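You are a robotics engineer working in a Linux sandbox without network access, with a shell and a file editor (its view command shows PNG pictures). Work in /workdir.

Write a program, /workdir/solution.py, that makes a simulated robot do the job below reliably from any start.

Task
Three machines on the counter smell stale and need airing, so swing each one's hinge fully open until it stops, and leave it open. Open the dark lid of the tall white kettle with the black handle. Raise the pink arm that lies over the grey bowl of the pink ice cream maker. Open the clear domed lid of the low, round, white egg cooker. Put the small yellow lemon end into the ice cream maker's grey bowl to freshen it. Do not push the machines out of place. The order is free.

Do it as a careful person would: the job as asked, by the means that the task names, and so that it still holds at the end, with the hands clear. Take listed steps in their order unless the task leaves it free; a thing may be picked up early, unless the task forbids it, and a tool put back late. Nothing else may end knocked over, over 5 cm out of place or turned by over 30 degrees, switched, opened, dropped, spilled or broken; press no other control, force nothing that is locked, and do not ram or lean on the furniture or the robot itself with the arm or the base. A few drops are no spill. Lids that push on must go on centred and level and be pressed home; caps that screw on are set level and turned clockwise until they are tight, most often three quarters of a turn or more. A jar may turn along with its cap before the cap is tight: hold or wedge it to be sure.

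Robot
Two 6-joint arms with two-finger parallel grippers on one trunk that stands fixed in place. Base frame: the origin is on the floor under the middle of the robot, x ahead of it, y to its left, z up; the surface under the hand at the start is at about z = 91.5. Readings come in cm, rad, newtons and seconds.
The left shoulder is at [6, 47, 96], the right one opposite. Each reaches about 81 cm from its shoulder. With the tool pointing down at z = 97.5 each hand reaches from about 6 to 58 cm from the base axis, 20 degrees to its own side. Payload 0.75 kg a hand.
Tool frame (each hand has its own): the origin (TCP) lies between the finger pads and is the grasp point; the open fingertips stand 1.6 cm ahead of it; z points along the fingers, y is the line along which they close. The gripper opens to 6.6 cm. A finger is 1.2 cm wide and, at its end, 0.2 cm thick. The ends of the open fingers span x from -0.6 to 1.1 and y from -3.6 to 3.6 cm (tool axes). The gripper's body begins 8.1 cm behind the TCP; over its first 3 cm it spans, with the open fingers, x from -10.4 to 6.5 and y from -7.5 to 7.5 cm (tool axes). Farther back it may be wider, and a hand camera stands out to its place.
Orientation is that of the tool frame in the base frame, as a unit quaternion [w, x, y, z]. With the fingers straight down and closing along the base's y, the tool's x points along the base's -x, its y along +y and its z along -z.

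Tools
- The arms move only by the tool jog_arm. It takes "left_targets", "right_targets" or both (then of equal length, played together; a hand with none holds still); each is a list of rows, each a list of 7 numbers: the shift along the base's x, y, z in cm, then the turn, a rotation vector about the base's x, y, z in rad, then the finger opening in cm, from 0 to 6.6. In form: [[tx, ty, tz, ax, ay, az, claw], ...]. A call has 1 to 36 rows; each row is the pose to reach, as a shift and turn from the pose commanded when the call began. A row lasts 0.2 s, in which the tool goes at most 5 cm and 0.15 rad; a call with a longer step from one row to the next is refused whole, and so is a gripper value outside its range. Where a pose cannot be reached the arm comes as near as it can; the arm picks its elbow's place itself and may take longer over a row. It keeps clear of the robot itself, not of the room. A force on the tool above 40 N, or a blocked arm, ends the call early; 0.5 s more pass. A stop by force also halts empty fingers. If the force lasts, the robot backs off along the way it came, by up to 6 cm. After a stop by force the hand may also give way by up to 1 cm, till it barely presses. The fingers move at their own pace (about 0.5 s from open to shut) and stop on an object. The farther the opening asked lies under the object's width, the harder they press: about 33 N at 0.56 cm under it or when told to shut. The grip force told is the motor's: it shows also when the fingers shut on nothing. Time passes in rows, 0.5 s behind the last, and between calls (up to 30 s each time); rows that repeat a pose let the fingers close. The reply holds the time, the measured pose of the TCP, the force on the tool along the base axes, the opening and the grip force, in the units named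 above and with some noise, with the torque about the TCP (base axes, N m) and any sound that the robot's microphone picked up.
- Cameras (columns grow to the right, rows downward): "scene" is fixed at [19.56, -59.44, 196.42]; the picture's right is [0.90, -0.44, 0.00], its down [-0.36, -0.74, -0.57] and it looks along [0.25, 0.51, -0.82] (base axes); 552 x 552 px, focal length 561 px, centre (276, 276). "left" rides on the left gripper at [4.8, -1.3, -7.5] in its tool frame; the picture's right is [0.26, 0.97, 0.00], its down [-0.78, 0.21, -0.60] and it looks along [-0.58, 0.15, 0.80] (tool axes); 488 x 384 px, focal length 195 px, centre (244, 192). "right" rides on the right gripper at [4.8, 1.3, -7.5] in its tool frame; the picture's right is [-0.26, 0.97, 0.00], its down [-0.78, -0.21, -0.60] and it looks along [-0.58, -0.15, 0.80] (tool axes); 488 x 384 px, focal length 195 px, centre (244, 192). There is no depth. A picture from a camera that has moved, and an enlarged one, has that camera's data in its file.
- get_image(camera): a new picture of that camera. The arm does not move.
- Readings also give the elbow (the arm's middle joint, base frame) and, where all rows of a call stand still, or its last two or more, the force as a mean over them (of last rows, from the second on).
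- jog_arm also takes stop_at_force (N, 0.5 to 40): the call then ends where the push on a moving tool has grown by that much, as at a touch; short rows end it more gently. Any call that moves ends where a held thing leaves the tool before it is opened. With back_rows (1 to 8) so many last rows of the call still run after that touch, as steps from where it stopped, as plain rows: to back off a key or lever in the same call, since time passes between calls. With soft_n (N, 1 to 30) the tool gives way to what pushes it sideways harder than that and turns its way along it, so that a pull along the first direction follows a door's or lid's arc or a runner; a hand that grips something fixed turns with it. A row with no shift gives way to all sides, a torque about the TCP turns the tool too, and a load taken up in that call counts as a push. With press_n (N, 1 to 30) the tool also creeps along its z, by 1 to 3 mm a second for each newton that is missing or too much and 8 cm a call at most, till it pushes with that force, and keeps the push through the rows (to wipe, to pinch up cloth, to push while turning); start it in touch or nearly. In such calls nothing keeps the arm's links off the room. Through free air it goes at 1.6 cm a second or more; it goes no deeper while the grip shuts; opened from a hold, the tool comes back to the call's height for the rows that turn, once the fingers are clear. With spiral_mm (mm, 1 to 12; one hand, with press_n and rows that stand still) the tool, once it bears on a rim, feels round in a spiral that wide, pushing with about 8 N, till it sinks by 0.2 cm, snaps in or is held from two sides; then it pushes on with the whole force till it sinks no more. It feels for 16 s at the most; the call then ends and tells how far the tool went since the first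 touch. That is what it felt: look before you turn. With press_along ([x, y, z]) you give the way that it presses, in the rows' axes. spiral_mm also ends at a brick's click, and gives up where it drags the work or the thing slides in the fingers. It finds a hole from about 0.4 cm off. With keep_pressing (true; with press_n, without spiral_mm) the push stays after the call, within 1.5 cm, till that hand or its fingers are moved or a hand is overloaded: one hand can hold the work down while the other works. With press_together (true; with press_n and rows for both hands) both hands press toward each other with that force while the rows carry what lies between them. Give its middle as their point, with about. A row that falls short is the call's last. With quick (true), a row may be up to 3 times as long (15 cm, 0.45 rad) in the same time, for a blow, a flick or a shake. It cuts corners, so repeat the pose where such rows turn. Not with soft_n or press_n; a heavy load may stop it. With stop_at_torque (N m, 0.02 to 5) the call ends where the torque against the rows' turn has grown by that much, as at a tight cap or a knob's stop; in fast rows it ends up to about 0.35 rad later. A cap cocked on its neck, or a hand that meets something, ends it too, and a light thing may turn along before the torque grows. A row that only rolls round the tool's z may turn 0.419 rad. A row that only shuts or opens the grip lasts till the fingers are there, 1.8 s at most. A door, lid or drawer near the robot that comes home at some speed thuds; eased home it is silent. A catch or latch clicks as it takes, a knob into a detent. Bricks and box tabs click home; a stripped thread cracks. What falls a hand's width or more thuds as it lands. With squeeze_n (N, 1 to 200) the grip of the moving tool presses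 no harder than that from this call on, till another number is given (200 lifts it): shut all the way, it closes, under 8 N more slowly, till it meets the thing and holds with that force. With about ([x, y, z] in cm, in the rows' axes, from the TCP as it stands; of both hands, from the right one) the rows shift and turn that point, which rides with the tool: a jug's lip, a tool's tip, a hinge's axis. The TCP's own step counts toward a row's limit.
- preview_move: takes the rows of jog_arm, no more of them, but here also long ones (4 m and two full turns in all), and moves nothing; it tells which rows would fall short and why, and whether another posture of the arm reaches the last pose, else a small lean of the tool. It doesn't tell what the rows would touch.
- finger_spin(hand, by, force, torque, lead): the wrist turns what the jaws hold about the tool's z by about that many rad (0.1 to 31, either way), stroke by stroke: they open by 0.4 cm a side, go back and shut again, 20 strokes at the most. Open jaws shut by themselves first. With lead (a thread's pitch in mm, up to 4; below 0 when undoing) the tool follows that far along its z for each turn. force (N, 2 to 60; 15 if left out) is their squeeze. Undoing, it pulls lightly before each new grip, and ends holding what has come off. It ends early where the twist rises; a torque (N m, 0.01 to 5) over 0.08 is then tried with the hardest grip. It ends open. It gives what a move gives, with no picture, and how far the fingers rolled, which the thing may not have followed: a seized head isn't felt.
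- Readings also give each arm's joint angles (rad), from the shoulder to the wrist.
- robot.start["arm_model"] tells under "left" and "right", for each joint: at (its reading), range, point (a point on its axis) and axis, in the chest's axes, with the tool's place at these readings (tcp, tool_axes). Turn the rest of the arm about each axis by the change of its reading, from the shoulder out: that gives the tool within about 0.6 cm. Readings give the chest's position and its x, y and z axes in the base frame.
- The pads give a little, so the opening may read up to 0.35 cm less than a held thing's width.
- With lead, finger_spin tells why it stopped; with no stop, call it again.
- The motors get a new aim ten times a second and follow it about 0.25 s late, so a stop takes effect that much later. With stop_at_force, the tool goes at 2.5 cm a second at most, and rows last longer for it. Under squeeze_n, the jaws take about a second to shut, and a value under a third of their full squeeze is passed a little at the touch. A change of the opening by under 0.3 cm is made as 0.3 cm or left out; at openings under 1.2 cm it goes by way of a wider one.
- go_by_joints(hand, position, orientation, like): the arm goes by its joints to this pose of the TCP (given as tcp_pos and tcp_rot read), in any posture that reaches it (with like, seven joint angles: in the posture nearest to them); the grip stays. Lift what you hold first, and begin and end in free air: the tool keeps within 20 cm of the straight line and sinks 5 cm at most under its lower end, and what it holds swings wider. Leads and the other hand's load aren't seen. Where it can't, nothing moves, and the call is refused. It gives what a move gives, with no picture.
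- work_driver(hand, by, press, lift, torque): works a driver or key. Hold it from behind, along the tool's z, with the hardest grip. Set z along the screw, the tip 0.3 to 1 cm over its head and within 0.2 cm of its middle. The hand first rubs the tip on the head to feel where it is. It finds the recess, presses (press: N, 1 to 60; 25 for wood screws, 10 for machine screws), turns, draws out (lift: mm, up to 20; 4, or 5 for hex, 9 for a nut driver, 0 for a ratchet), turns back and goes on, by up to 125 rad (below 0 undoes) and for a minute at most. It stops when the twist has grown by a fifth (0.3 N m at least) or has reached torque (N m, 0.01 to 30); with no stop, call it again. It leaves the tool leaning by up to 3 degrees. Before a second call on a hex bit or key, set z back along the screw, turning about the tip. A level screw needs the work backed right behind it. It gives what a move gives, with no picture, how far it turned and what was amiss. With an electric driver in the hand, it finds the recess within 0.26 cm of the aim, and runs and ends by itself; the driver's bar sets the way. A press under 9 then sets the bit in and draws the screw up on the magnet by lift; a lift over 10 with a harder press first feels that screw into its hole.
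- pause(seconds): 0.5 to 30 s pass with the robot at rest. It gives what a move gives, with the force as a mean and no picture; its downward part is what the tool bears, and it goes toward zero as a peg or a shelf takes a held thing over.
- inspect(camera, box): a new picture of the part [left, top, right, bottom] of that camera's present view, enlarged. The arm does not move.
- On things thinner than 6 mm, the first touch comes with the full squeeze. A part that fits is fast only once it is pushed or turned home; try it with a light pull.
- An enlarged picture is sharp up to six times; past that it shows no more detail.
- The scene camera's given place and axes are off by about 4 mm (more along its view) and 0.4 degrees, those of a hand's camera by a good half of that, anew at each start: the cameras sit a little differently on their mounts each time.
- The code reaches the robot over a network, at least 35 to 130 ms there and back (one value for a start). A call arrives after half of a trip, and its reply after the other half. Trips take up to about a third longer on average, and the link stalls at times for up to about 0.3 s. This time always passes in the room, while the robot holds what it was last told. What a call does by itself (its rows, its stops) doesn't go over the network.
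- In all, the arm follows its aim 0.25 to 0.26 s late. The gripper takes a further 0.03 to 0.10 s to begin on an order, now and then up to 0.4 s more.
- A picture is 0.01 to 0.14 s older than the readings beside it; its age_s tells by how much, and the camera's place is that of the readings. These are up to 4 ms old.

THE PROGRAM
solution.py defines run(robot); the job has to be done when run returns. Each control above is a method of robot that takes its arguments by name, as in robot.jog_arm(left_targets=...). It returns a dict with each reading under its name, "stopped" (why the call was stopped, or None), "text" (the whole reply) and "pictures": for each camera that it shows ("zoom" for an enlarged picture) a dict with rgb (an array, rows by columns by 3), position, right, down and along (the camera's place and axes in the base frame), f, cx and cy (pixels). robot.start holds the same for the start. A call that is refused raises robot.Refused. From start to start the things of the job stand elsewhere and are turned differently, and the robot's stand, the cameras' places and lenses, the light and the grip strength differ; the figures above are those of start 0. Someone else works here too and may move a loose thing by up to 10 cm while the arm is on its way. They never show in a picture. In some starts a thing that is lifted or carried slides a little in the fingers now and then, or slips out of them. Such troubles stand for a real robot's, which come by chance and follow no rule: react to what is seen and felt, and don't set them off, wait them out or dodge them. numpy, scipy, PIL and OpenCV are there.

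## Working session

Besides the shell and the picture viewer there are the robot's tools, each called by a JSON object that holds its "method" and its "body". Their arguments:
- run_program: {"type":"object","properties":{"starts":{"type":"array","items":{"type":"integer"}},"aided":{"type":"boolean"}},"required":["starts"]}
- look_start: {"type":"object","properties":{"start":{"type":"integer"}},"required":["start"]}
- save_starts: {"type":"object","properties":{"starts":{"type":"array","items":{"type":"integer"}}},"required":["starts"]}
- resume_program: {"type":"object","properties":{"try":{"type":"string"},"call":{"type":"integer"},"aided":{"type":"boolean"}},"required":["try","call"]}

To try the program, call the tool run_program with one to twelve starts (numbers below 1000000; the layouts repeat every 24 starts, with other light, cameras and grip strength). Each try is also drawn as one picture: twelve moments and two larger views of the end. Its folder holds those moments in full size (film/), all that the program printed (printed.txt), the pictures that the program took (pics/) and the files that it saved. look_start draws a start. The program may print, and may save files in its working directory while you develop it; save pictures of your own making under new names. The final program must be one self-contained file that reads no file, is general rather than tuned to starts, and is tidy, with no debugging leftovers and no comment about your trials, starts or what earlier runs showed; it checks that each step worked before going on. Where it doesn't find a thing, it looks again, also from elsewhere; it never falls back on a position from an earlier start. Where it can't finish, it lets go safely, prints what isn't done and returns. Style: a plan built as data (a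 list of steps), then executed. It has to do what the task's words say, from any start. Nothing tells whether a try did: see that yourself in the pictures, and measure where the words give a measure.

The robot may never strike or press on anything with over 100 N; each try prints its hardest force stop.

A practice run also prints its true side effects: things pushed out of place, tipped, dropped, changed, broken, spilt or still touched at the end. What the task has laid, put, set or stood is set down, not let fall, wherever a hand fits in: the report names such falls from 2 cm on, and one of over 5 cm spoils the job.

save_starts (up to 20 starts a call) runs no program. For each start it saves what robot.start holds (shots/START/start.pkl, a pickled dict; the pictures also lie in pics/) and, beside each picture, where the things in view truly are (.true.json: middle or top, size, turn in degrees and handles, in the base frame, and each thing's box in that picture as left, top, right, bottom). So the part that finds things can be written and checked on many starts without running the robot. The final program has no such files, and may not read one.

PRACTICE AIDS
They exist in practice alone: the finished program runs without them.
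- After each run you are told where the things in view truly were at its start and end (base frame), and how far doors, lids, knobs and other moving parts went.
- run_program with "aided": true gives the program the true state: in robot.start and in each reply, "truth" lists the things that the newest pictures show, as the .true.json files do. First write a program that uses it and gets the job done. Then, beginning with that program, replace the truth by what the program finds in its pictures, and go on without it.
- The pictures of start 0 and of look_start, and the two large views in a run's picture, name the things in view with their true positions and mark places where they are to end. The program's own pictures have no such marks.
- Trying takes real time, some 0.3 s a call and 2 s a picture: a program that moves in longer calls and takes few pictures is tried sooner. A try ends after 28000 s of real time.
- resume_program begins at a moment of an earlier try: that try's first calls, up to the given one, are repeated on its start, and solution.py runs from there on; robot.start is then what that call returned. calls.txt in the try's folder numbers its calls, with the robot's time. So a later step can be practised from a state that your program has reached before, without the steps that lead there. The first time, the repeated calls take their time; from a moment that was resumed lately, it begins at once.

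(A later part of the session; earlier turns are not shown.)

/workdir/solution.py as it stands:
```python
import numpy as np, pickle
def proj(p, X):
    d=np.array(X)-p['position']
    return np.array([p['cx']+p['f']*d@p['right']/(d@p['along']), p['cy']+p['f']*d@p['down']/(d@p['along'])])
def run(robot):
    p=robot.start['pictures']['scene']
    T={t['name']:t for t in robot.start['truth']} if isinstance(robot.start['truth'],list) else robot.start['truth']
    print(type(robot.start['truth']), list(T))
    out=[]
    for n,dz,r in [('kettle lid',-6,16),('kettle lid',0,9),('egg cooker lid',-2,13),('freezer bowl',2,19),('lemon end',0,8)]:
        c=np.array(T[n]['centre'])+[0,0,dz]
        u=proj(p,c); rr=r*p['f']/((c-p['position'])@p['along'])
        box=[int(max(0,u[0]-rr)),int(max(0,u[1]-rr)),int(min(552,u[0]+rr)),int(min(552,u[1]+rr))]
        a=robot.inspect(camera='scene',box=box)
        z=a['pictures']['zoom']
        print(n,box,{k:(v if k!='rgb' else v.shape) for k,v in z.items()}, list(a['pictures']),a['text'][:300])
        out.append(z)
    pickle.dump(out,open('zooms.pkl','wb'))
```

{"method": "run_program", "body": {"starts": [3,5,7], "aided": true}}

```text
start 3: the program ran to its end; ended at 0 s after 5 calls; force stops 0; side effects: none; picture: runs/003_start3/film.png
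truly, at the start (base frame, cm): kettle lid middle [42.3, 12.2, 111.4], turned to -0.0 degrees (shut 0.0, open 82.0); ice cream maker arm middle [57.5, -38.0, 112.1], turned to -0.0 degrees (shut 0.0, open 95.0); egg cooker lid middle [41.9, -11.0, 104.7], turned to -0.0 degrees (shut 0.0, open 100.0); lemon end middle [33.0, -32.4, 92.6], turned 119.0 degrees; freezer bowl middle [52.1, -38.0, 103.0], turned -90.0 degrees; brown egg middle [32.0, -52.1, 94.1], turned 57.0 degrees; brown egg middle [38.4, -52.1, 94.1], turned 57.0 degrees; brown egg middle [32.0, -57.3, 94.1], turned 57.0 degrees; ice cream maker switch middle [43.6, -43.2, 94.9], turned to -0.0 degrees (shut 0.0, open 18.0); carrot end middle [36.0, 37.5, 93.5], turned 90.0 degrees; brown egg middle [38.4, -57.3, 94.1], turned 57.0 degrees; egg tray middle [35.5, -57.0, 92.6], turned 90.0 degrees; scrap dish middle [36.0, 35.5, 93.3], turned 90.0 degrees; brown egg middle [32.0, -62.5, 94.1], turned 57.0 degrees; brown egg middle [38.4, -62.5, 94.1], turned 57.0 degrees; ice cream dasher middle [54.0, -38.0, 103.5], turned to 0.0 degrees (shut 0.0, open 360.0)
truly, at the end (base frame, cm): kettle lid middle [42.3, 12.2, 111.4], turned to -0.0 degrees (shut 0.0, open 82.0); ice cream maker arm middle [57.5, -38.0, 112.1], turned to -0.0 degrees (shut 0.0, open 95.0); egg cooker lid middle [41.9, -11.0, 104.7], turned to -0.0 degrees (shut 0.0, open 100.0); lemon end middle [33.0, -32.4, 92.6], turned 119.0 degrees; freezer bowl middle [52.1, -38.0, 103.0], turned -90.0 degrees; brown egg middle [32.0, -52.1, 94.1], turned 57.0 degrees; brown egg middle [38.4, -52.1, 94.1], turned 57.0 degrees; brown egg middle [32.0, -57.3, 94.1], turned 57.0 degrees; ice cream maker switch middle [43.6, -43.2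, 94.9], turned to -0.0 degrees (shut 0.0, open 18.0); carrot end middle [36.0, 37.5, 93.5], turned 90.0 degrees; brown egg middle [38.4, -57.3, 94.1], turned 57.0 degrees; egg tray middle [35.5, -57.0, 92.6], turned 90.0 degrees; scrap dish middle [36.0, 35.5, 93.3], turned 90.0 degrees; brown egg middle [32.0, -62.5, 94.1], turned 57.0 degrees; brown egg middle [38.4, -62.5, 94.1], turned 57.0 degrees; ice cream dasher middle [54.0, -38.0, 103.5], turned to 0.0 degrees (shut 0.0, open 360.0)
truly, parts that move: kettle lid turns from 0 (shut) to 82 (open) degrees: -0 at the start, -0 to -0 on the way, -0 at the end; ice cream maker arm turns from 0 (shut) to 95 (open) degrees: -0 at the start, -0 to -0 on the way, -0 at the end; egg cooker lid turns from 0 (shut) to 100 (open) degrees: -0 at the start, -0 to -0 on the way, -0 at the end; ice cream maker switch turns from 0 (shut) to 18 (open) degrees: -0 at the start, -0 to -0 on the way, -0 at the end; ice cream dasher turns from 0 (shut) to 360 (open) degrees: 0 at the start, 0 to 0 on the way, 0 at the end
<class 'list'> ['kettle lid', 'ice cream maker arm', 'egg cooker lid', 'lemon end', 'freezer bowl', 'brown egg', 'ice cream maker switch', 'carrot end', 'egg tray', 'scrap dish', 'ice cream dasher']
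kettle lid [149, 206, 283, 340] {'position': array([-22.01, -36.72, 186.56]), 'right': array([ 0.4556, -0.8902,  0.    ]), 'down': array([-0.639 , -0.3271, -0.6962]), 'along': array([ 0.6197,  0.3172, -0.7178]), 'f': 1958.8, 'cx': 523.2, 'cy': 288.4, 'age_s': 0.078, 'rgb': (552, 552, 3)} ['zoom'] 4.12 times; it has an f, cx and cy of its own
kettle lid [174, 216, 253, 294] {'position': array([-22.01, -36.72, 186.56]), 'right': array([ 0.4556, -0.8902,  0.    ]), 'down': array([-0.639 , -0.3271, -0.6962]), 'along': array([ 0.6197,  0.3172, -0.7178]), 'f': 3322.5, 'cx': 712.7, 'cy': 422.7, 'age_s': 0.071, 'rgb': (552, 552, 3)} ['zoom'] 6.99 times; it has an f, cx and cy of its own
egg cooker lid [246, 258, 360, 373] {'position': array([-22.01, -36.72, 186.56]), 'right': array([ 0.4556, -0.8902,  0.    ]), 'down': array([-0.639 , -0.3271, -0.6962]), 'along': array([ 0.6197,  0.3172, -0.7178]), 'f': 2282.4, 'cx': 146.4, 'cy': 86.4, 'age_s': 0.121, 'rgb': (552, 552, 3)} ['zoom'] 4.80 times; it has an f, cx and cy of its own
freezer bowl [348, 234, 522, 407] {'position': array([-22.01, -36.72, 186.56]), 'right': array([ 0.4556, -0.8902,  0.    ]), 'down': array([-0.639 , -0.3271, -0.6962]), 'along': array([ 0.6197,  0.3172, -0.7178]), 'f': 1508.5, 'cx': -228.4, 'cy': 134.8, 'age_s': 0.114, 'rgb': (552, 552, 3)} ['zoom'] 3.17 times; it has an f, cx and cy of its own
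lemon end [337, 372, 411, 446] {'position': array([-22.01, -36.72, 186.56]), 'right': array([ 0.4556, -0.8902,  0.    ]), 'down': array([-0.639 , -0.3271, -0.6962]), 'along': array([ 0.6197,  0.3172, -0.7178]), 'f': 3547.0, 'cx': -455.0, 'cy': -716.1, 'age_s': 0.107, 'rgb': (552, 552, 3)} ['zoom'] 7.46 times; it has an f, cx and cy of its own

start 5: the program ran to its end; ended at 0 s after 5 calls; force stops 0; side effects: none; picture: runs/003_start5/film.png
truly, at the start (base frame, cm): kettle lid middle [42.3, 17.2, 111.4], turned to -0.0 degrees (shut 0.0, open 82.0); ice cream maker arm middle [57.5, -33.0, 112.1], turned to -0.0 degrees (shut 0.0, open 95.0); egg cooker lid middle [41.9, -6.0, 104.7], turned to -0.0 degrees (shut 0.0, open 100.0); lemon end middle [33.3, -34.9, 92.6], turned -51.0 degrees; freezer bowl middle [52.1, -33.0, 103.0], turned -90.0 degrees; brown egg middle [32.0, -47.1, 94.1], turned 57.0 degrees; brown egg middle [32.0, -52.3, 94.1], turned 57.0 degrees; brown egg middle [38.4, -47.1, 94.1], turned 57.0 degrees; carrot end middle [36.0, 42.5, 93.5], turned 90.0 degrees; brown egg middle [38.4, -52.3, 94.1], turned 57.0 degrees; brown egg middle [32.0, -57.5, 94.1], turned 57.0 degrees; scrap dish middle [36.0, 40.5, 93.3], turned 90.0 degrees; egg tray middle [35.5, -52.0, 92.6], turned 90.0 degrees; brown egg middle [38.4, -57.5, 94.1], turned 57.0 degrees; ice cream maker switch middle [43.6, -38.2, 94.9], turned to -0.0 degrees (shut 0.0, open 18.0); ice cream dasher middle [54.0, -33.0, 103.5], turned to 0.0 degrees (shut 0.0, open 360.0)
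truly, at the end (base frame, cm): kettle lid middle [42.3, 17.2, 111.4], turned to -0.0 degrees (shut 0.0, open 82.0); ice cream maker arm middle [57.5, -33.0, 112.1], turned to -0.0 degrees (shut 0.0, open 95.0); egg cooker lid middle [41.9, -6.0, 104.7], turned to -0.0 degrees (shut 0.0, open 100.0); lemon end middle [33.3, -34.9, 92.6], turned -51.0 degrees; freezer bowl middle [52.1, -33.0, 103.0], turned -90.0 degrees; brown egg middle [32.0, -47.1, 94.1], turned 57.0 degrees; brown egg middle [32.0, -52.3, 94.1], turned 57.0 degrees; brown egg middle [38.4, -47.1, 94.1], turned 57.0 degrees; carrot end middle [36.0, 42.5, 93.5], turned 90.0 degrees; brown egg middle [38.4, -52.3, 94.1], turned 57.0 degrees; brown egg middle [32.0, -57.5, 94.1], turned 57.0 degrees; scrap dish middle [36.0, 40.5, 93.3], turned 90.0 degrees; egg tray middle [35.5, -52.0, 92.6], turned 90.0 degrees; brown egg middle [38.4, -57.5, 94.1], turned 57.0 degrees; ice cream maker switch middle [43.6, -38.2, 94.9], turned to -0.0 degrees (shut 0.0, open 18.0); ice cream dasher middle [54.0, -33.0, 103.5], turned to 0.0 degrees (shut 0.0, open 360.0)
truly, parts that move: kettle lid turns from 0 (shut) to 82 (open) degrees: -0 at the start, -0 to -0 on the way, -0 at the end; ice cream maker arm turns from 0 (shut) to 95 (open) degrees: -0 at the start, -0 to -0 on the way, -0 at the end; egg cooker lid turns from 0 (shut) to 100 (open) degrees: -0 at the start, -0 to -0 on the way, -0 at the end; ice cream maker switch turns from 0 (shut) to 18 (open) degrees: -0 at the start, -0 to -0 on the way, -0 at the end; ice cream dasher turns from 0 (shut) to 360 (open) degrees: 0 at the start, 0 to 0 on the way, 0 at the end
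<class 'list'> ['kettle lid', 'ice cream maker arm', 'egg cooker lid', 'lemon end', 'freezer bowl', 'brown egg', 'carrot end', 'scrap dish', 'egg tray', 'ice cream maker switch', 'ice cream dasher']
kettle lid [174, 296, 323, 445] {'position': array([ 28.74, 148.9 , 202.18]), 'right': array([-0.9983, -0.0589,  0.    ]), 'down': array([-0.0286,  0.4844, -0.8744]), 'along': array([ 0.0515, -0.8729, -0.4852]), 'f': 2809.3, 'cx': 377.9, 'cy': -74.1, 'age_s': 0.041, 'rgb': (552, 552, 3)} ['zoom'] 3.70 times; it has an f, cx and cy of its own
kettle lid [205, 305, 291, 390] {'position': array([ 28.74, 148.9 , 202.18]), 'right': array([-0.9983, -0.0589,  0.    ]), 'down': array([-0.0286,  0.4844, -0.8744]), 'along': array([ 0.0515, -0.8729, -0.4852]), 'f': 4867.3, 'cx': 455.7, 'cy': -182.9, 'age_s': 0.021, 'rgb': (552, 552, 3)} ['zoom'] 6.42 times; it has an f, cx and cy of its own
egg cooker lid [205, 270, 313, 377] {'position': array([ 28.74, 148.9 , 202.18]), 'right': array([-0.9983, -0.0589,  0.    ]), 'down': array([-0.0286,  0.4844, -0.8744]), 'along': array([ 0.0515, -0.8729, -0.4852]), 'f': 3875.8, 'cx': 362.9, 'cy': 33.2, 'age_s': 0.044, 'rgb': (552, 552, 3)} ['zoom'] 5.11 times; it has an f, cx and cy of its own
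freezer bowl [160, 192, 299, 331] {'position': array([ 28.74, 148.9 , 202.18]), 'right': array([-0.9983, -0.0589,  0.    ]), 'down': array([-0.0286,  0.4844, -0.8744]), 'along': array([ 0.0515, -0.8729, -0.4852]), 'f': 3011.4, 'cx': 460.7, 'cy': 333.6, 'age_s': 0.034, 'rgb': (552, 552, 3)} ['zoom'] 3.97 times; it has an f, cx and cy of its own
lemon end [269, 271, 326, 327] {'position': array([ 28.74, 148.9 , 202.18]), 'right': array([-0.9983, -0.0589,  0.    ]), 'down': array([-0.0286,  0.4844, -0.8744]), 'along': array([ 0.0515, -0.8729, -0.4852]), 'f': 7343.6, 'cx': 67.8, 'cy': 53.3, 'age_s': 0.034, 'rgb': (552, 552, 3)} ['zoom'] 9.68 times; it has an f, cx and cy of its own

start 7: the program ran to its end; ended at 0 s after 5 calls; force stops 0; side effects: none; picture: runs/003_start7/film.png
truly, at the start (base frame, cm): kettle lid middle [42.3, 12.2, 111.4], turned to -0.0 degrees (shut 0.0, open 82.0); ice cream maker arm middle [57.5, -38.0, 112.1], turned to -0.0 degrees (shut 0.0, open 95.0); egg cooker lid middle [41.9, -11.0, 104.7], turned to -0.0 degrees (shut 0.0, open 100.0); lemon end middle [38.1, -23.5, 92.6], turned -113.0 degrees; freezer bowl middle [52.1, -38.0, 103.0], turned -90.0 degrees; brown egg middle [32.0, -52.1, 94.1], turned 57.0 degrees; brown egg middle [38.4, -52.1, 94.1], turned 57.0 degrees; brown egg middle [32.0, -57.3, 94.1], turned 57.0 degrees; carrot end middle [36.0, 37.5, 93.5], turned 90.0 degrees; ice cream maker switch middle [43.6, -43.2, 94.9], turned to -0.0 degrees (shut 0.0, open 18.0); brown egg middle [38.4, -57.3, 94.1], turned 57.0 degrees; egg tray middle [35.5, -57.0, 92.6], turned 90.0 degrees; scrap dish middle [36.0, 35.5, 93.3], turned 90.0 degrees; brown egg middle [32.0, -62.5, 94.1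], turned 57.0 degrees; brown egg middle [38.4, -62.5, 94.1], turned 57.0 degrees; ice cream dasher middle [54.0, -38.0, 103.5], turned to 0.0 degrees (shut 0.0, open 360.0)
truly, at the end (base frame, cm): kettle lid middle [42.3, 12.2, 111.4], turned to -0.0 degrees (shut 0.0, open 82.0); ice cream maker arm middle [57.5, -38.0, 112.1], turned to -0.0 degrees (shut 0.0, open 95.0); egg cooker lid middle [41.9, -11.0, 104.7], turned to -0.0 degrees (shut 0.0, open 100.0); lemon end middle [38.1, -23.5, 92.6], turned -113.0 degrees; freezer bowl middle [52.1, -38.0, 103.0], turned -90.0 degrees; brown egg middle [32.0, -52.1, 94.1], turned 57.0 degrees; brown egg middle [38.4, -52.1, 94.1], turned 57.0 degrees; brown egg middle [32.0, -57.3, 94.1], turned 57.0 degrees; carrot end middle [36.0, 37.5, 93.5], turned 90.0 degrees; ice cream maker switch middle [43.6, -43.2, 94.9], turned to -0.0 degrees (shut 0.0, open 18.0); brown egg middle [38.4, -57.3, 94.1], turned 57.0 degrees; egg tray middle [35.5, -57.0, 92.6], turned 90.0 degrees; scrap dish middle [36.0, 35.5, 93.3], turned 90.0 degrees; brown egg middle [32.0, -62.5, 94.1], turned 57.0 degrees; brown egg middle [38.4, -62.5, 94.1], turned 57.0 degrees; ice cream dasher middle [54.0, -38.0, 103.5], turned to 0.0 degrees (shut 0.0, open 360.0)
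truly, parts that move: kettle lid turns from 0 (shut) to 82 (open) degrees: -0 at the start, -0 to -0 on the way, -0 at the end; ice cream maker arm turns from 0 (shut) to 95 (open) degrees: -0 at the start, -0 to -0 on the way, -0 at the end; egg cooker lid turns from 0 (shut) to 100 (open) degrees: -0 at the start, -0 to -0 on the way, -0 at the end; ice cream maker switch turns from 0 (shut) to 18 (open) degrees: -0 at the start, -0 to -0 on the way, -0 at the end; ice cream dasher turns from 0 (shut) to 360 (open) degrees: 0 at the start, 0 to 0 on the way, 0 at the end
<class 'list'> ['kettle lid', 'ice cream maker arm', 'egg cooker lid', 'lemon end', 'freezer bowl', 'brown egg', 'carrot end', 'ice cream maker switch', 'egg tray', 'scrap dish', 'ice cream dasher']
kettle lid [137, 256, 311, 430] {'position': array([  5.69,  74.77, 173.51]), 'right': array([-0.9219, -0.3874,  0.    ]), 'down': array([-0.2291,  0.5451, -0.8064]), 'along': array([ 0.3124, -0.7435, -0.5913]), 'f': 1692.6, 'cx': 441.0, 'cy': 63.4, 'age_s': 0.086, 'rgb': (552, 552, 3)} ['zoom'] 3.17 times; it has an f, cx and cy of its own
kettle lid [171, 268, 273, 369] {'position': array([  5.69,  74.77, 173.51]), 'right': array([-0.9219, -0.3874,  0.    ]), 'down': array([-0.2291,  0.5451, -0.8064]), 'along': array([ 0.3124, -0.7435, -0.5913]), 'f': 2887.4, 'cx': 568.2, 'cy': 46.0, 'age_s': 0.113, 'rgb': (552, 552, 3)} ['zoom'] 5.41 times; it has an f, cx and cy of its own
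egg cooker lid [215, 226, 334, 344] {'position': array([  5.69,  74.77, 173.51]), 'right': array([-0.9219, -0.3874,  0.    ]), 'down': array([-0.2291,  0.5451, -0.8064]), 'along': array([ 0.3124, -0.7435, -0.5913]), 'f': 2474.9, 'cx': 283.0, 'cy': 234.3, 'age_s': 0.097, 'rgb': (552, 552, 3)} ['zoom'] 4.64 times; it has an f, cx and cy of its own
freezer bowl [206, 138, 352, 284] {'position': array([  5.69,  74.77, 173.51]), 'right': array([-0.9219, -0.3874,  0.    ]), 'down': array([-0.2291,  0.5451, -0.8064]), 'along': array([ 0.3124, -0.7435, -0.5913]), 'f': 2017.2, 'cx': 264.7, 'cy': 521.8, 'age_s': 0.113, 'rgb': (552, 552, 3)} ['zoom'] 3.78 times; it has an f, cx and cy of its own
lemon end [276, 260, 341, 325] {'position': array([  5.69,  74.77, 173.51]), 'right': array([-0.9219, -0.3874,  0.    ]), 'down': array([-0.2291,  0.5451, -0.8064]), 'along': array([ 0.3124, -0.7435, -0.5913]), 'f': 4531.0, 'cx': 0.0, 'cy': 135.9, 'age_s': 0.107, 'rgb': (552, 552, 3)} ['zoom'] 8.49 times; it has an f, cx and cy of its own
```

```bash
cd /workdir; ls runs/003_start3 runs/003_start3/*; cat runs/003_start3/calls.txt; python3 - <<'E'
import pickle,numpy as np,cv2,glob
rows=[]
for s in [3,5,7]:
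    f=glob.glob(f'runs/003_start{s}/**/zooms.pkl',recursive=True)[0]
    z=pickle.load(open(f,'rb'))
    rows.append(np.hstack([z[i]['rgb'][:,:,::-1] for i in [1,2,3]]))
cv2.imwrite('view/z.png',np.vstack(rows))
E
```

```text
runs/003_start3/calls.txt
runs/003_start3/film.png
runs/003_start3/printed.txt
runs/003_start3/solution.py
runs/003_start3/zooms.pkl

runs/003_start3:
calls.txt
film
film.png
pics
printed.txt
solution.py
zooms.pkl

runs/003_start3/film:
00_0s.png
01_0s.png
02_0s.png
03_0s.png
04_0s.png
05_0s.png
06_0s.png
07_0s.png
08_0s.png
09_0s.png
10_0s.png
11_0s.png

runs/003_start3/pics:
000_left.json
000_left.png
000_right.json
000_right.png
000_scene.json
000_scene.png
001_zoom.json
001_zoom.png
002_zoom.json
002_zoom.png
003_zoom.json
003_zoom.png
004_zoom.json
004_zoom.png
005_zoom.json
005_zoom.png
1 0.1 s inspect
2 0.1 s inspect
3 0.2 s inspect
4 0.2 s inspect
5 0.3 s inspect
```

View /workdir/view/z.png

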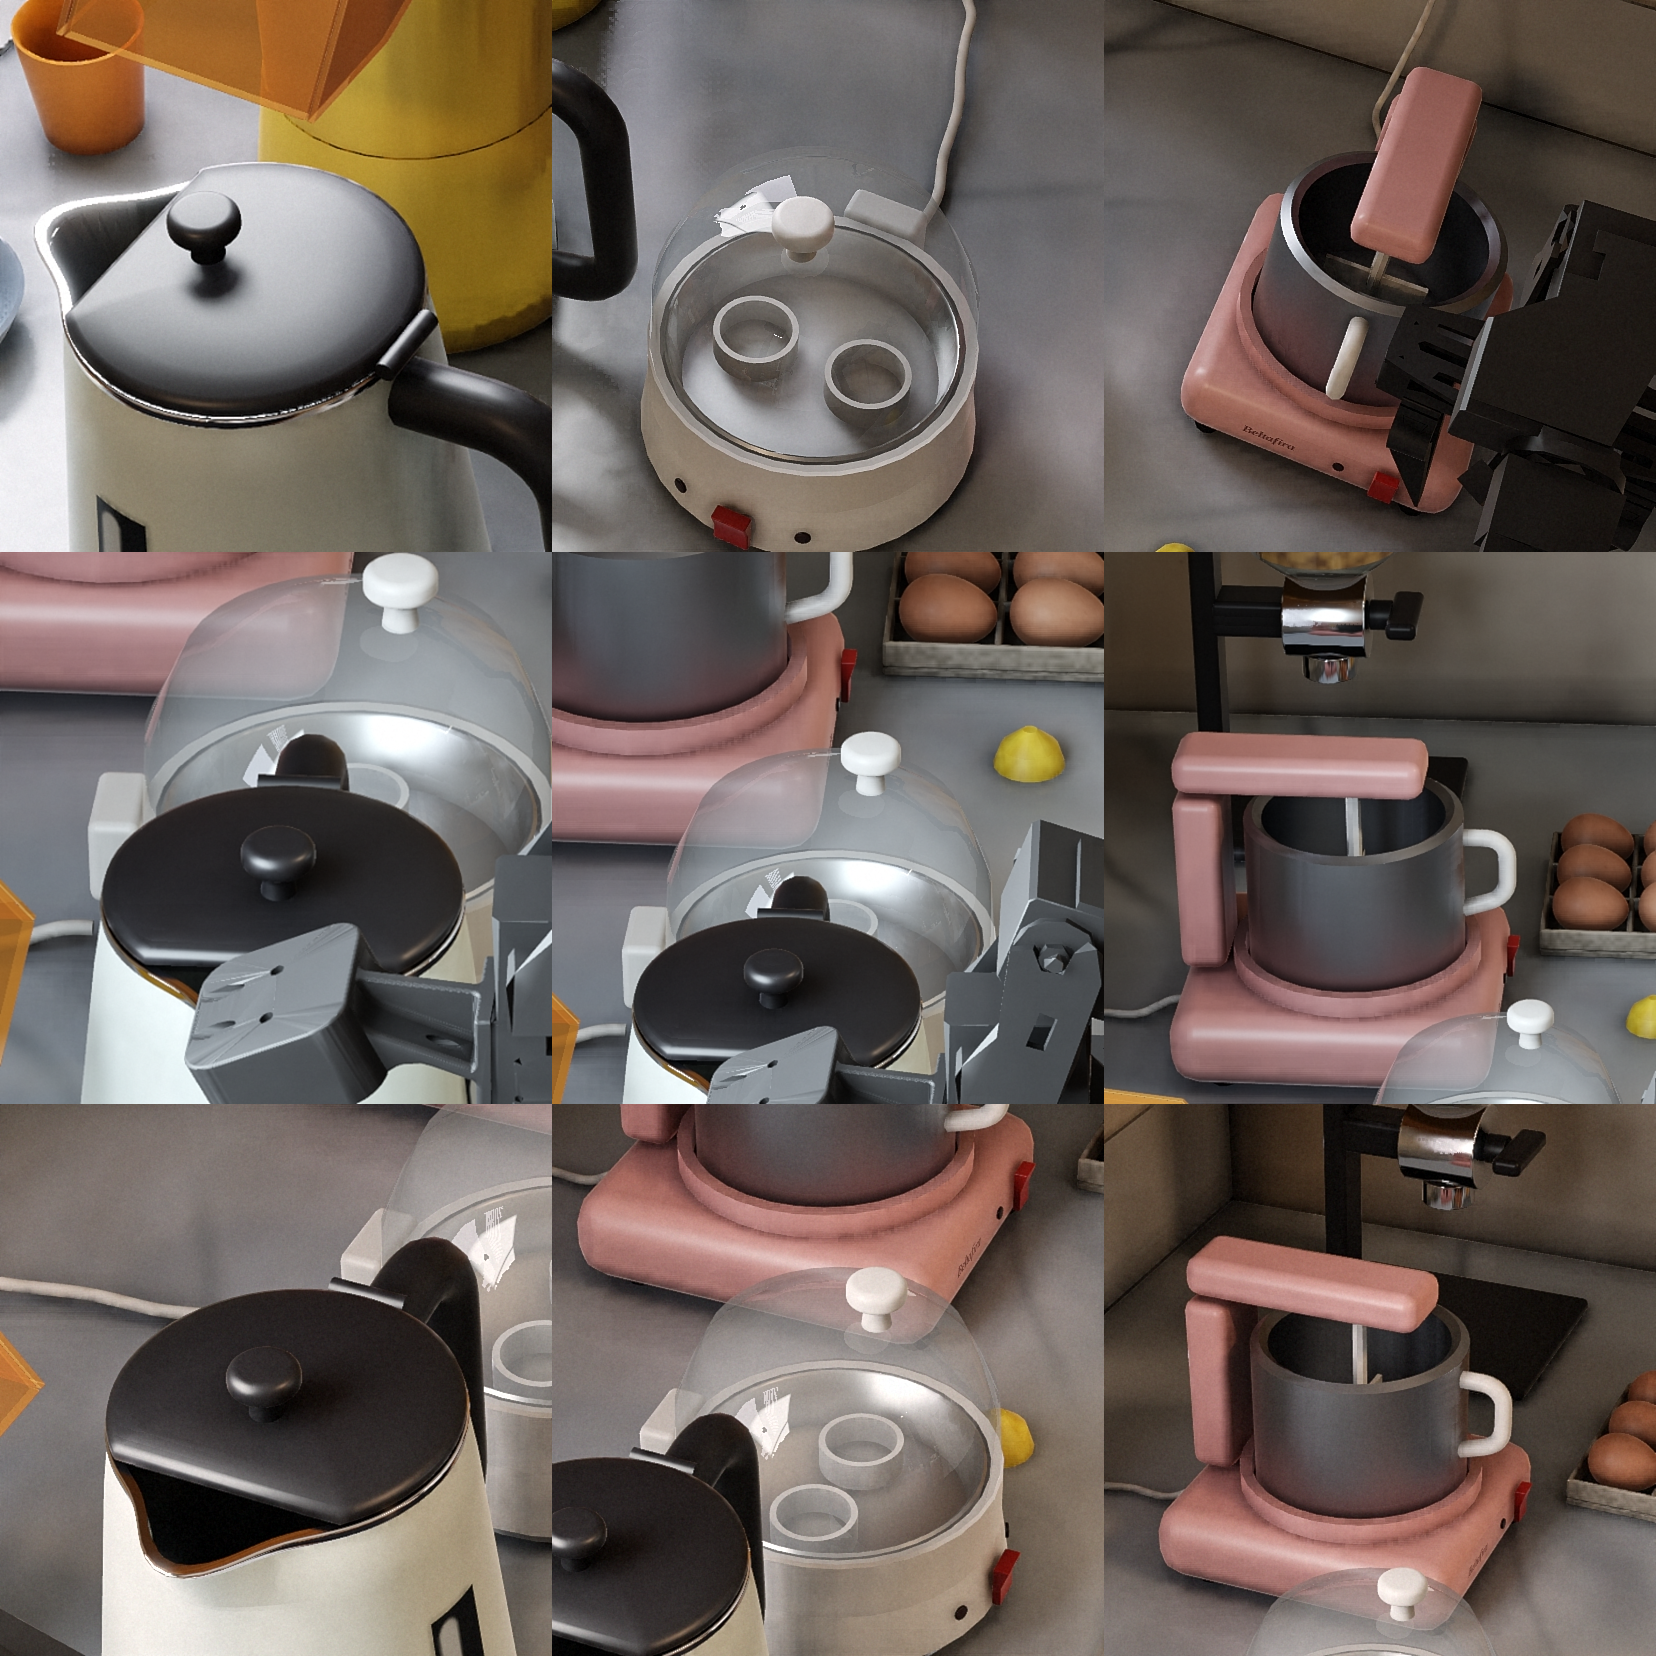

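```bash
cd /workdir; cat > dev/lib0.py <<'E'
import numpy as np, pickle, time
from scipy.spatial.transform import Rotation as Rot
np.set_printoptions(precision=2, suppress=True, linewidth=160)
def unit(v):
    v=np.asarray(v,float); return v/np.linalg.norm(v)
def quat2R(q): return Rot.from_quat([q[1],q[2],q[3],q[0]]).as_matrix()
def rotv(v): return Rot.from_rotvec(v).as_matrix()
def logR(R): return Rot.from_matrix(R).as_rotvec()
def aim(heading,pitch,roll=0):
    """heading about z from +x, pitch below horizontal, roll about tool z; degrees"""
    h,p,r=np.radians([heading,pitch,roll])
    down=np.array([[-1,0,0],[0,1,0],[0,0,-1.]])
    return rotv([0,0,h])@rotv([0,-(np.pi/2-p),0])@down@rotv([0,0,r])
def proj(p, X):
    d=np.array(X,float)-p['position']
    return np.stack([p['cx']+p['f']*(d@p['right'])/(d@p['along']), p['cy']+p['f']*(d@p['down'])/(d@p['along'])],-1)
LOG=[]
class Arm:
    def __init__(s,robot,side):
        s.r=robot; s.side=side; s.last=robot.start
        s.cp=s.pos.copy(); s.cR=s.R.copy(); s.w=s.last[side+'_width']
    @property
    def pos(s): return np.array(s.last[s.side+'_tcp_pos'])
    @property
    def R(s): return quat2R(s.last[s.side+'_tcp_rot'])
    @property
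    def F(s): return np.array(s.last[s.side+'_contact_force'])
    def send(s,poses,tag='',**kw):
        for i in range(0,len(poses),36):
            part=poses[i:i+36]
            rows=[[*map(float,p-s.cp),*map(float,logR(R@s.cR.T)),float(w)] for p,R,w in part]
            t=time.time()
            s.last=s.r.jog_arm(**{s.side+'_targets':rows},**kw)
            s.cp,s.cR,s.w=np.array(part[-1][0],float),part[-1][1],part[-1][2]
            LOG.append((tag,s.side,s.cp,s.cR,s.last))
            print(tag,s.side,'t',s.last['clock'],'cmd',s.cp,'err',s.pos-s.cp,'rot',np.degrees(logR(s.R@s.cR.T)),'F',s.F,'w',s.last[s.side+'_width'],s.last[s.side+'_finger_force'],'stop',s.last['stopped'])
            extra=[l for l in s.last['text'].split('\n') if not l.startswith(('left_','right_','chest','clock'))]
            if extra: print('    ',extra)
            if s.last['stopped']:
                s.cp,s.cR=s.pos.copy(),s.R.copy(); return False
        return True
    def line(s,a,b,step=3.0,turn=0.13):
        p0,R0,w0=a; p,R,w=b
        rv=logR(R@R0.T)
        n=int(max(1,np.ceil(np.linalg.norm(p-p0)/step),np.ceil(np.linalg.norm(rv)/turn)))
        return [(p0+(p-p0)*k/n,rotv(rv*k/n)@R0,w) for k in range(1,n+1)]
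    def via(s,ways,tag='',step=3.0,turn=0.13,hold=0,**kw):
        a=(s.cp,s.cR,s.w); rows=[]
        for wv in ways:
            wv=list(wv)+[None]*(3-len(wv))
            b=(a[0] if wv[0] is None else np.array(wv[0],float),a[1] if wv[1] is None else wv[1],a[2] if wv[2] is None else wv[2])
            rows+=s.line(a,b,step,turn); a=b
        return s.send(rows+[a]*hold,tag,**kw)
    def go(s,p=None,R=None,w=None,tag='',**kw): return s.via([(p,R,w)],tag,**kw)
def zoom(robot,c,r,tag='zoom'):
    p=robot.start['pictures']['scene'] if 'scene' in robot.start.get('pictures',{}) else robot.get_image(camera='scene')['pictures']['scene']
    c=np.array(c,float)
    u=proj(p,c); rr=r*p['f']/((c-p['position'])@p['along'])
    box=[int(max(0,u[0]-rr)),int(max(0,u[1]-rr)),int(min(552,u[0]+rr)),int(min(552,u[1]+rr))]
    a=robot.inspect(camera='scene',box=box)
    LOG.append((tag,'scene',None,None,a))
    return a['pictures']['zoom']
def dump(): pickle.dump(LOG,open('log.pkl','wb'))
E
cat > dev/e1.py <<'E'
def run(robot):
    R=Arm(robot,'right'); L=Arm(robot,'left')
    t=time.time()
    R.go([30,-47,122],tag='up')
    print(R.last['text']); print(list(R.last),list(R.last['pictures']), time.time()-t)
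    print(robot.preview_move(right_targets=[[30,30,10,0,0,0,6.6]]))
    for h,p,r,w in [(60,0,0,6.6),(60,0,90,6.6),(60,0,90,0),(60,0,0,0),(60,0,-90,0)]:
        R.go([36,-12,128],aim(h,p,r),w,tag='pose',hold=3)
        zoom(robot,R.pos-R.R[:,2]*9,15)
    dump()
E
cat dev/lib0.py dev/e1.py > solution.py
```

```text
(no output)
```

{"method": "run_program", "body": {"starts": [3], "aided": true}}

```text
start 3: the program crashed; ended at 0 s after 1 calls; force stops 0; side effects: none; picture: runs/004_start3/film.png
truly, at the start (base frame, cm): kettle lid middle [42.3, 12.2, 111.4], turned to -0.0 degrees (shut 0.0, open 82.0); ice cream maker arm middle [57.5, -38.0, 112.1], turned to -0.0 degrees (shut 0.0, open 95.0); egg cooker lid middle [41.9, -11.0, 104.7], turned to -0.0 degrees (shut 0.0, open 100.0); lemon end middle [33.0, -32.4, 92.6], turned 119.0 degrees; freezer bowl middle [52.1, -38.0, 103.0], turned -90.0 degrees; brown egg middle [32.0, -52.1, 94.1], turned 57.0 degrees; brown egg middle [38.4, -52.1, 94.1], turned 57.0 degrees; brown egg middle [32.0, -57.3, 94.1], turned 57.0 degrees; ice cream maker switch middle [43.6, -43.2, 94.9], turned to -0.0 degrees (shut 0.0, open 18.0); carrot end middle [36.0, 37.5, 93.5], turned 90.0 degrees; brown egg middle [38.4, -57.3, 94.1], turned 57.0 degrees; egg tray middle [35.5, -57.0, 92.6], turned 90.0 degrees; scrap dish middle [36.0, 35.5, 93.3], turned 90.0 degrees; brown egg middle [32.0, -62.5, 94.1], turned 57.0 degrees; brown egg middle [38.4, -62.5, 94.1], turned 57.0 degrees; ice cream dasher middle [54.0, -38.0, 103.5], turned to 0.0 degrees (shut 0.0, open 360.0)
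truly, at the end (base frame, cm): kettle lid middle [42.3, 12.2, 111.4], turned to -0.0 degrees (shut 0.0, open 82.0); ice cream maker arm middle [57.5, -38.0, 112.1], turned to -0.0 degrees (shut 0.0, open 95.0); egg cooker lid middle [41.9, -11.0, 104.7], turned to -0.0 degrees (shut 0.0, open 100.0); lemon end middle [33.0, -32.4, 92.6], turned 119.0 degrees; freezer bowl middle [52.1, -38.0, 103.0], turned -90.0 degrees; brown egg middle [32.0, -52.1, 94.1], turned 57.0 degrees; brown egg middle [38.4, -52.1, 94.1], turned 57.0 degrees; brown egg middle [32.0, -57.3, 94.1], turned 57.0 degrees; ice cream maker switch middle [43.6, -43.2, 94.9], turned to -0.0 degrees (shut 0.0, open 18.0); carrot end middle [36.0, 37.5, 93.5], turned 90.0 degrees; brown egg middle [38.4, -57.3, 94.1], turned 57.0 degrees; egg tray middle [35.5, -57.0, 92.6], turned 90.0 degrees; scrap dish middle [36.0, 35.5, 93.3], turned 90.0 degrees; brown egg middle [32.0, -62.5, 94.1], turned 57.0 degrees; brown egg middle [38.4, -62.5, 94.1], turned 57.0 degrees; ice cream dasher middle [54.0, -38.0, 103.5], turned to 0.0 degrees (shut 0.0, open 360.0)
truly, parts that move: kettle lid turns from 0 (shut) to 82 (open) degrees: -0 at the start, -0 to -0 on the way, -0 at the end; ice cream maker arm turns from 0 (shut) to 95 (open) degrees: -0 at the start, -0 to -0 on the way, -0 at the end; egg cooker lid turns from 0 (shut) to 100 (open) degrees: -0 at the start, -0 to -0 on the way, -0 at the end; ice cream maker switch turns from 0 (shut) to 18 (open) degrees: -0 at the start, -0 to -0 on the way, -0 at the end; ice cream dasher turns from 0 (shut) to 360 (open) degrees: 0 at the start, 0 to 0 on the way, 0 at the end
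Traceback (most recent call last):
  File "solution.py", line 67, in run
    R.go([30,-47,122],tag='up')
    ~~~~^^^^^^^^^^^^^^^^^^^^^^^
  File "solution.py", line 54, in go
    def go(s,p=None,R=None,w=None,tag='',**kw): return s.via([(p,R,w)],tag,**kw)
                                                       ~~~~~^^^^^^^^^^^^^^^^^^^^
  File "solution.py", line 53, in via
    return s.send(rows+[a]*hold,tag,**kw)
           ~~~~~~^^^^^^^^^^^^^^^^^^^^^^^^
  File "solution.py", line 33, in send
    s.last=s.r.jog_arm(**{s.side+'_targets':rows},**kw)
           ~~~~~~~~~~~^^^^^^^^^^^^^^^^^^^^^^^^^^^^^^^^^
Refused: 6.61 is not a number from 0 to 6.6
```

```bash
cd /workdir; sed -i 's/float(w)\] for p,R,w in part/float(np.clip(w,0,6.6))] for p,R,w in part/' dev/lib0.py; cat dev/lib0.py dev/e1.py > solution.py
```

```text
(no output)
```

{"method": "run_program", "body": {"starts": [3], "aided": true}}

```text
start 3: the program ran to its end; ended at 19 s after 12 calls; force stops 0; side effects: none; picture: runs/005_start3/film.png
truly, at the start (base frame, cm): kettle lid middle [42.3, 12.2, 111.4], turned to -0.0 degrees (shut 0.0, open 82.0); ice cream maker arm middle [57.5, -38.0, 112.1], turned to -0.0 degrees (shut 0.0, open 95.0); egg cooker lid middle [41.9, -11.0, 104.7], turned to -0.0 degrees (shut 0.0, open 100.0); lemon end middle [33.0, -32.4, 92.6], turned 119.0 degrees; freezer bowl middle [52.1, -38.0, 103.0], turned -90.0 degrees; brown egg middle [32.0, -52.1, 94.1], turned 57.0 degrees; brown egg middle [38.4, -52.1, 94.1], turned 57.0 degrees; brown egg middle [32.0, -57.3, 94.1], turned 57.0 degrees; ice cream maker switch middle [43.6, -43.2, 94.9], turned to -0.0 degrees (shut 0.0, open 18.0); carrot end middle [36.0, 37.5, 93.5],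 turned 90.0 degrees; brown egg middle [38.4, -57.3, 94.1], turned 57.0 degrees; egg tray middle [35.5, -57.0, 92.6], turned 90.0 degrees; scrap dish middle [36.0, 35.5, 93.3], turned 90.0 degrees; brown egg middle [32.0, -62.5, 94.1], turned 57.0 degrees; brown egg middle [38.4, -62.5, 94.1], turned 57.0 degrees; ice cream dasher middle [54.0, -38.0, 103.5], turned to 0.0 degrees (shut 0.0, open 360.0)
truly, at the end (base frame, cm): kettle lid middle [42.3, 12.2, 111.4], turned to -0.0 degrees (shut 0.0, open 82.0); ice cream maker arm middle [57.5, -38.0, 112.1], turned to -0.0 degrees (shut 0.0, open 95.0); egg cooker lid middle [41.9, -11.0, 104.7], turned to -0.0 degrees (shut 0.0, open 100.0); lemon end middle [33.0, -32.4, 92.6], turned 119.0 degrees; freezer bowl middle [52.1, -38.0, 103.0], turned -90.0 degrees; carrot end middle [36.0, 37.5, 93.5], turned 90.0 degrees; scrap dish middle [36.0, 35.5, 93.3], turned 90.0 degrees; dishwasher tablet middle [50.5, 36.2, 92.9], turned 110.0 degrees; tablet dish middle [50.5, 36.2, 92.7], turned 90.0 degrees; egg cooker switch middle [33.3, -11.0, 94.1], turned to -0.0 degrees (shut 0.0, open 18.0); egg cooker middle [42.7, -11.0, 95.3], turned -90.0 degrees; kettle middle [42.2, 9.4, 101.3], turned -90.0 degrees; kettle switch middle [32.6, 7.0, 93.7], turned to -0.0 degrees (shut 0.0, open 14.0); ice cream dasher middle [54.0, -38.0, 103.5], turned to 0.0 degrees (shut 0.0, open 360.0); popcorn popper hood middle [61.2, 20.0, 116.6], turned to -0.0 degrees (shut 0.0, open 95.0); kernel cup middle [65.0, 37.0, 94.3], turned -90.0 degrees
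truly, parts that move: kettle lid turns from 0 (shut) to 82 (open) degrees: -0 at the start, -0 to -0 on the way, -0 at the end; ice cream maker arm turns from 0 (shut) to 95 (open) degrees: -0 at the start, -0 to -0 on the way, -0 at the end; egg cooker lid turns from 0 (shut) to 100 (open) degrees: -0 at the start, -0 to -0 on the way, -0 at the end; ice cream maker switch turns from 0 (shut) to 18 (open) degrees: -0 at the start, -0 to -0 on the way, -0 at the end; ice cream dasher turns from 0 (shut) to 360 (open) degrees: 0 at the start, 0 to 0 on the way, 0 at the end; egg cooker switch turns from 0 (shut) to 18 (open) degrees: -0 at the start, -0 to -0 on the way, -0 at the end; kettle switch turns from 0 (shut) to 14 (open) degrees: -0 at the start, -0 to -0 on the way, -0 at the end; popcorn popper hood turns from 0 (shut) to 95 (open) degrees: -0 at the start, -0 to -0 on the way, -0 at the end
: 0, 'foot_top_z': [92.2, 94.8]}, {'name': 'scrap dish', 'centre': [36.0, 35.5, 93.3], 'size': [12.0, 11.7, 3.6], 'yaw': 90.0, 'tilt': 0, 'foot_top_z': [91.5, 95.1]}, {'name': 'brown egg', 'centre': [32.0, -52.1, 94.1], 'size': [4.3, 4.3, 5.7], 'yaw': 57.0, 'tilt': 96, 'foot_top_z': [91.4, 96.9]}, {'name': 'brown egg', 'centre': [38.4, -52.1, 94.1], 'size': [4.3, 4.3, 5.7], 'yaw': 57.0, 'tilt': 96, 'foot_top_z': [91.4, 96.9]}, {'name': 'brown egg', 'centre': [32.0, -57.3, 94.1], 'size': [4.3, 4.3, 5.7], 'yaw': 57.0, 'tilt': 96, 'foot_top_z': [91.4, 96.9]}, {'name': 'ice cream maker switch', 'centre': [43.6, -43.2, 94.9], 'handles': [[43.2, -43.2, 95.7]], 'moves': 'turns', 'axis': [0.0, 1.0, 0.0], 'pivot': [44.0, -43.2, 94.8], 'now': -0.0, 'shut_open': [0.0, 18.0]}, {'name': 'brown egg', 'centre': [38.4, -57.3, 94.1], 'size': [4.3, 4.3, 5.7], 'yaw': 57.0, 'tilt': 96, 'foot_top_z':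 [91.4, 96.9]}, {'name': 'ice cream dasher', 'centre': [54.0, -38.0, 103.5], 'moves': 'turns', 'axis': [0.0, 0.0, 1.0], 'pivot': [54.0, -38.0, 106.5], 'now': 0.0, 'shut_open': [0.0, 360.0]}, {'name': 'egg tray', 'centre': [35.5, -57.0, 92.6], 'size': [16.0, 13.2, 2.2], 'yaw': 90.0, 'tilt': 0, 'foot_top_z': [91.5, 93.7]}, {'name': 'brown egg', 'centre': [32.0, -62.5, 94.1], 'size': [4.3, 4.3, 5.7], 'yaw': 57.0, 'tilt': 96, 'foot_top_z': [91.4, 96.9]}, {'name': 'dishwasher tablet', 'centre': [50.5, 36.2, 92.9], 'size': [3.6, 2.6, 1.4], 'yaw': 110.0, 'tilt': 0, 'foot_top_z': [92.2, 93.6]}], 'pictures': {}}
pose right t 5.3 cmd [ 36. -12. 128.] err [-0.15 -0.03  0.09] rot [0.25 0.05 0.2 ] F [-0.7 -3.9  2. ] w 6.61 0.0 stop None
     ["right joints allow a turn about the tool's z of: [4.538, -1.571]"]
pose right t 9.2 cmd [ 36. -12. 128.] err [ 0.02  0.03 -0.3 ] rot [-0.62  0.5  -0.69] F [-4.6 -6.6 -4.2] w 6.61 0.0 stop None
     ["right joints allow a turn about the tool's z of: [2.793, -3.316]"]
pose right t 11.0 cmd [ 36. -12. 128.] err [ 0.02  0.04 -0.26] rot [-0.58  0.32 -0.67] F [-3.6 -4.8 -3. ] w 0.0 17.3 stop None
     ["right joints allow a turn about the tool's z of: [2.793, -3.316]"]
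pose right t 14.8 cmd [ 36. -12. 128.] err [-0.12  0.12  0.  ] rot [ 0.37 -0.16  0.16] F [-6.3 -1.2  0.8] w 0.0 17.3 stop None
     ["right joints allow a turn about the tool's z of: [4.538, -1.571]"]
pose right t 18.6 cmd [ 36. -12. 128.] err [ 0.    0.12 -0.43] rot [-0.83  0.64  0.59] F [-5.6 -6.3 -4. ] w 0.0 17.5 stop None
     ["right joints allow a turn about the tool's z of: [5.934, 0.0]"]
```

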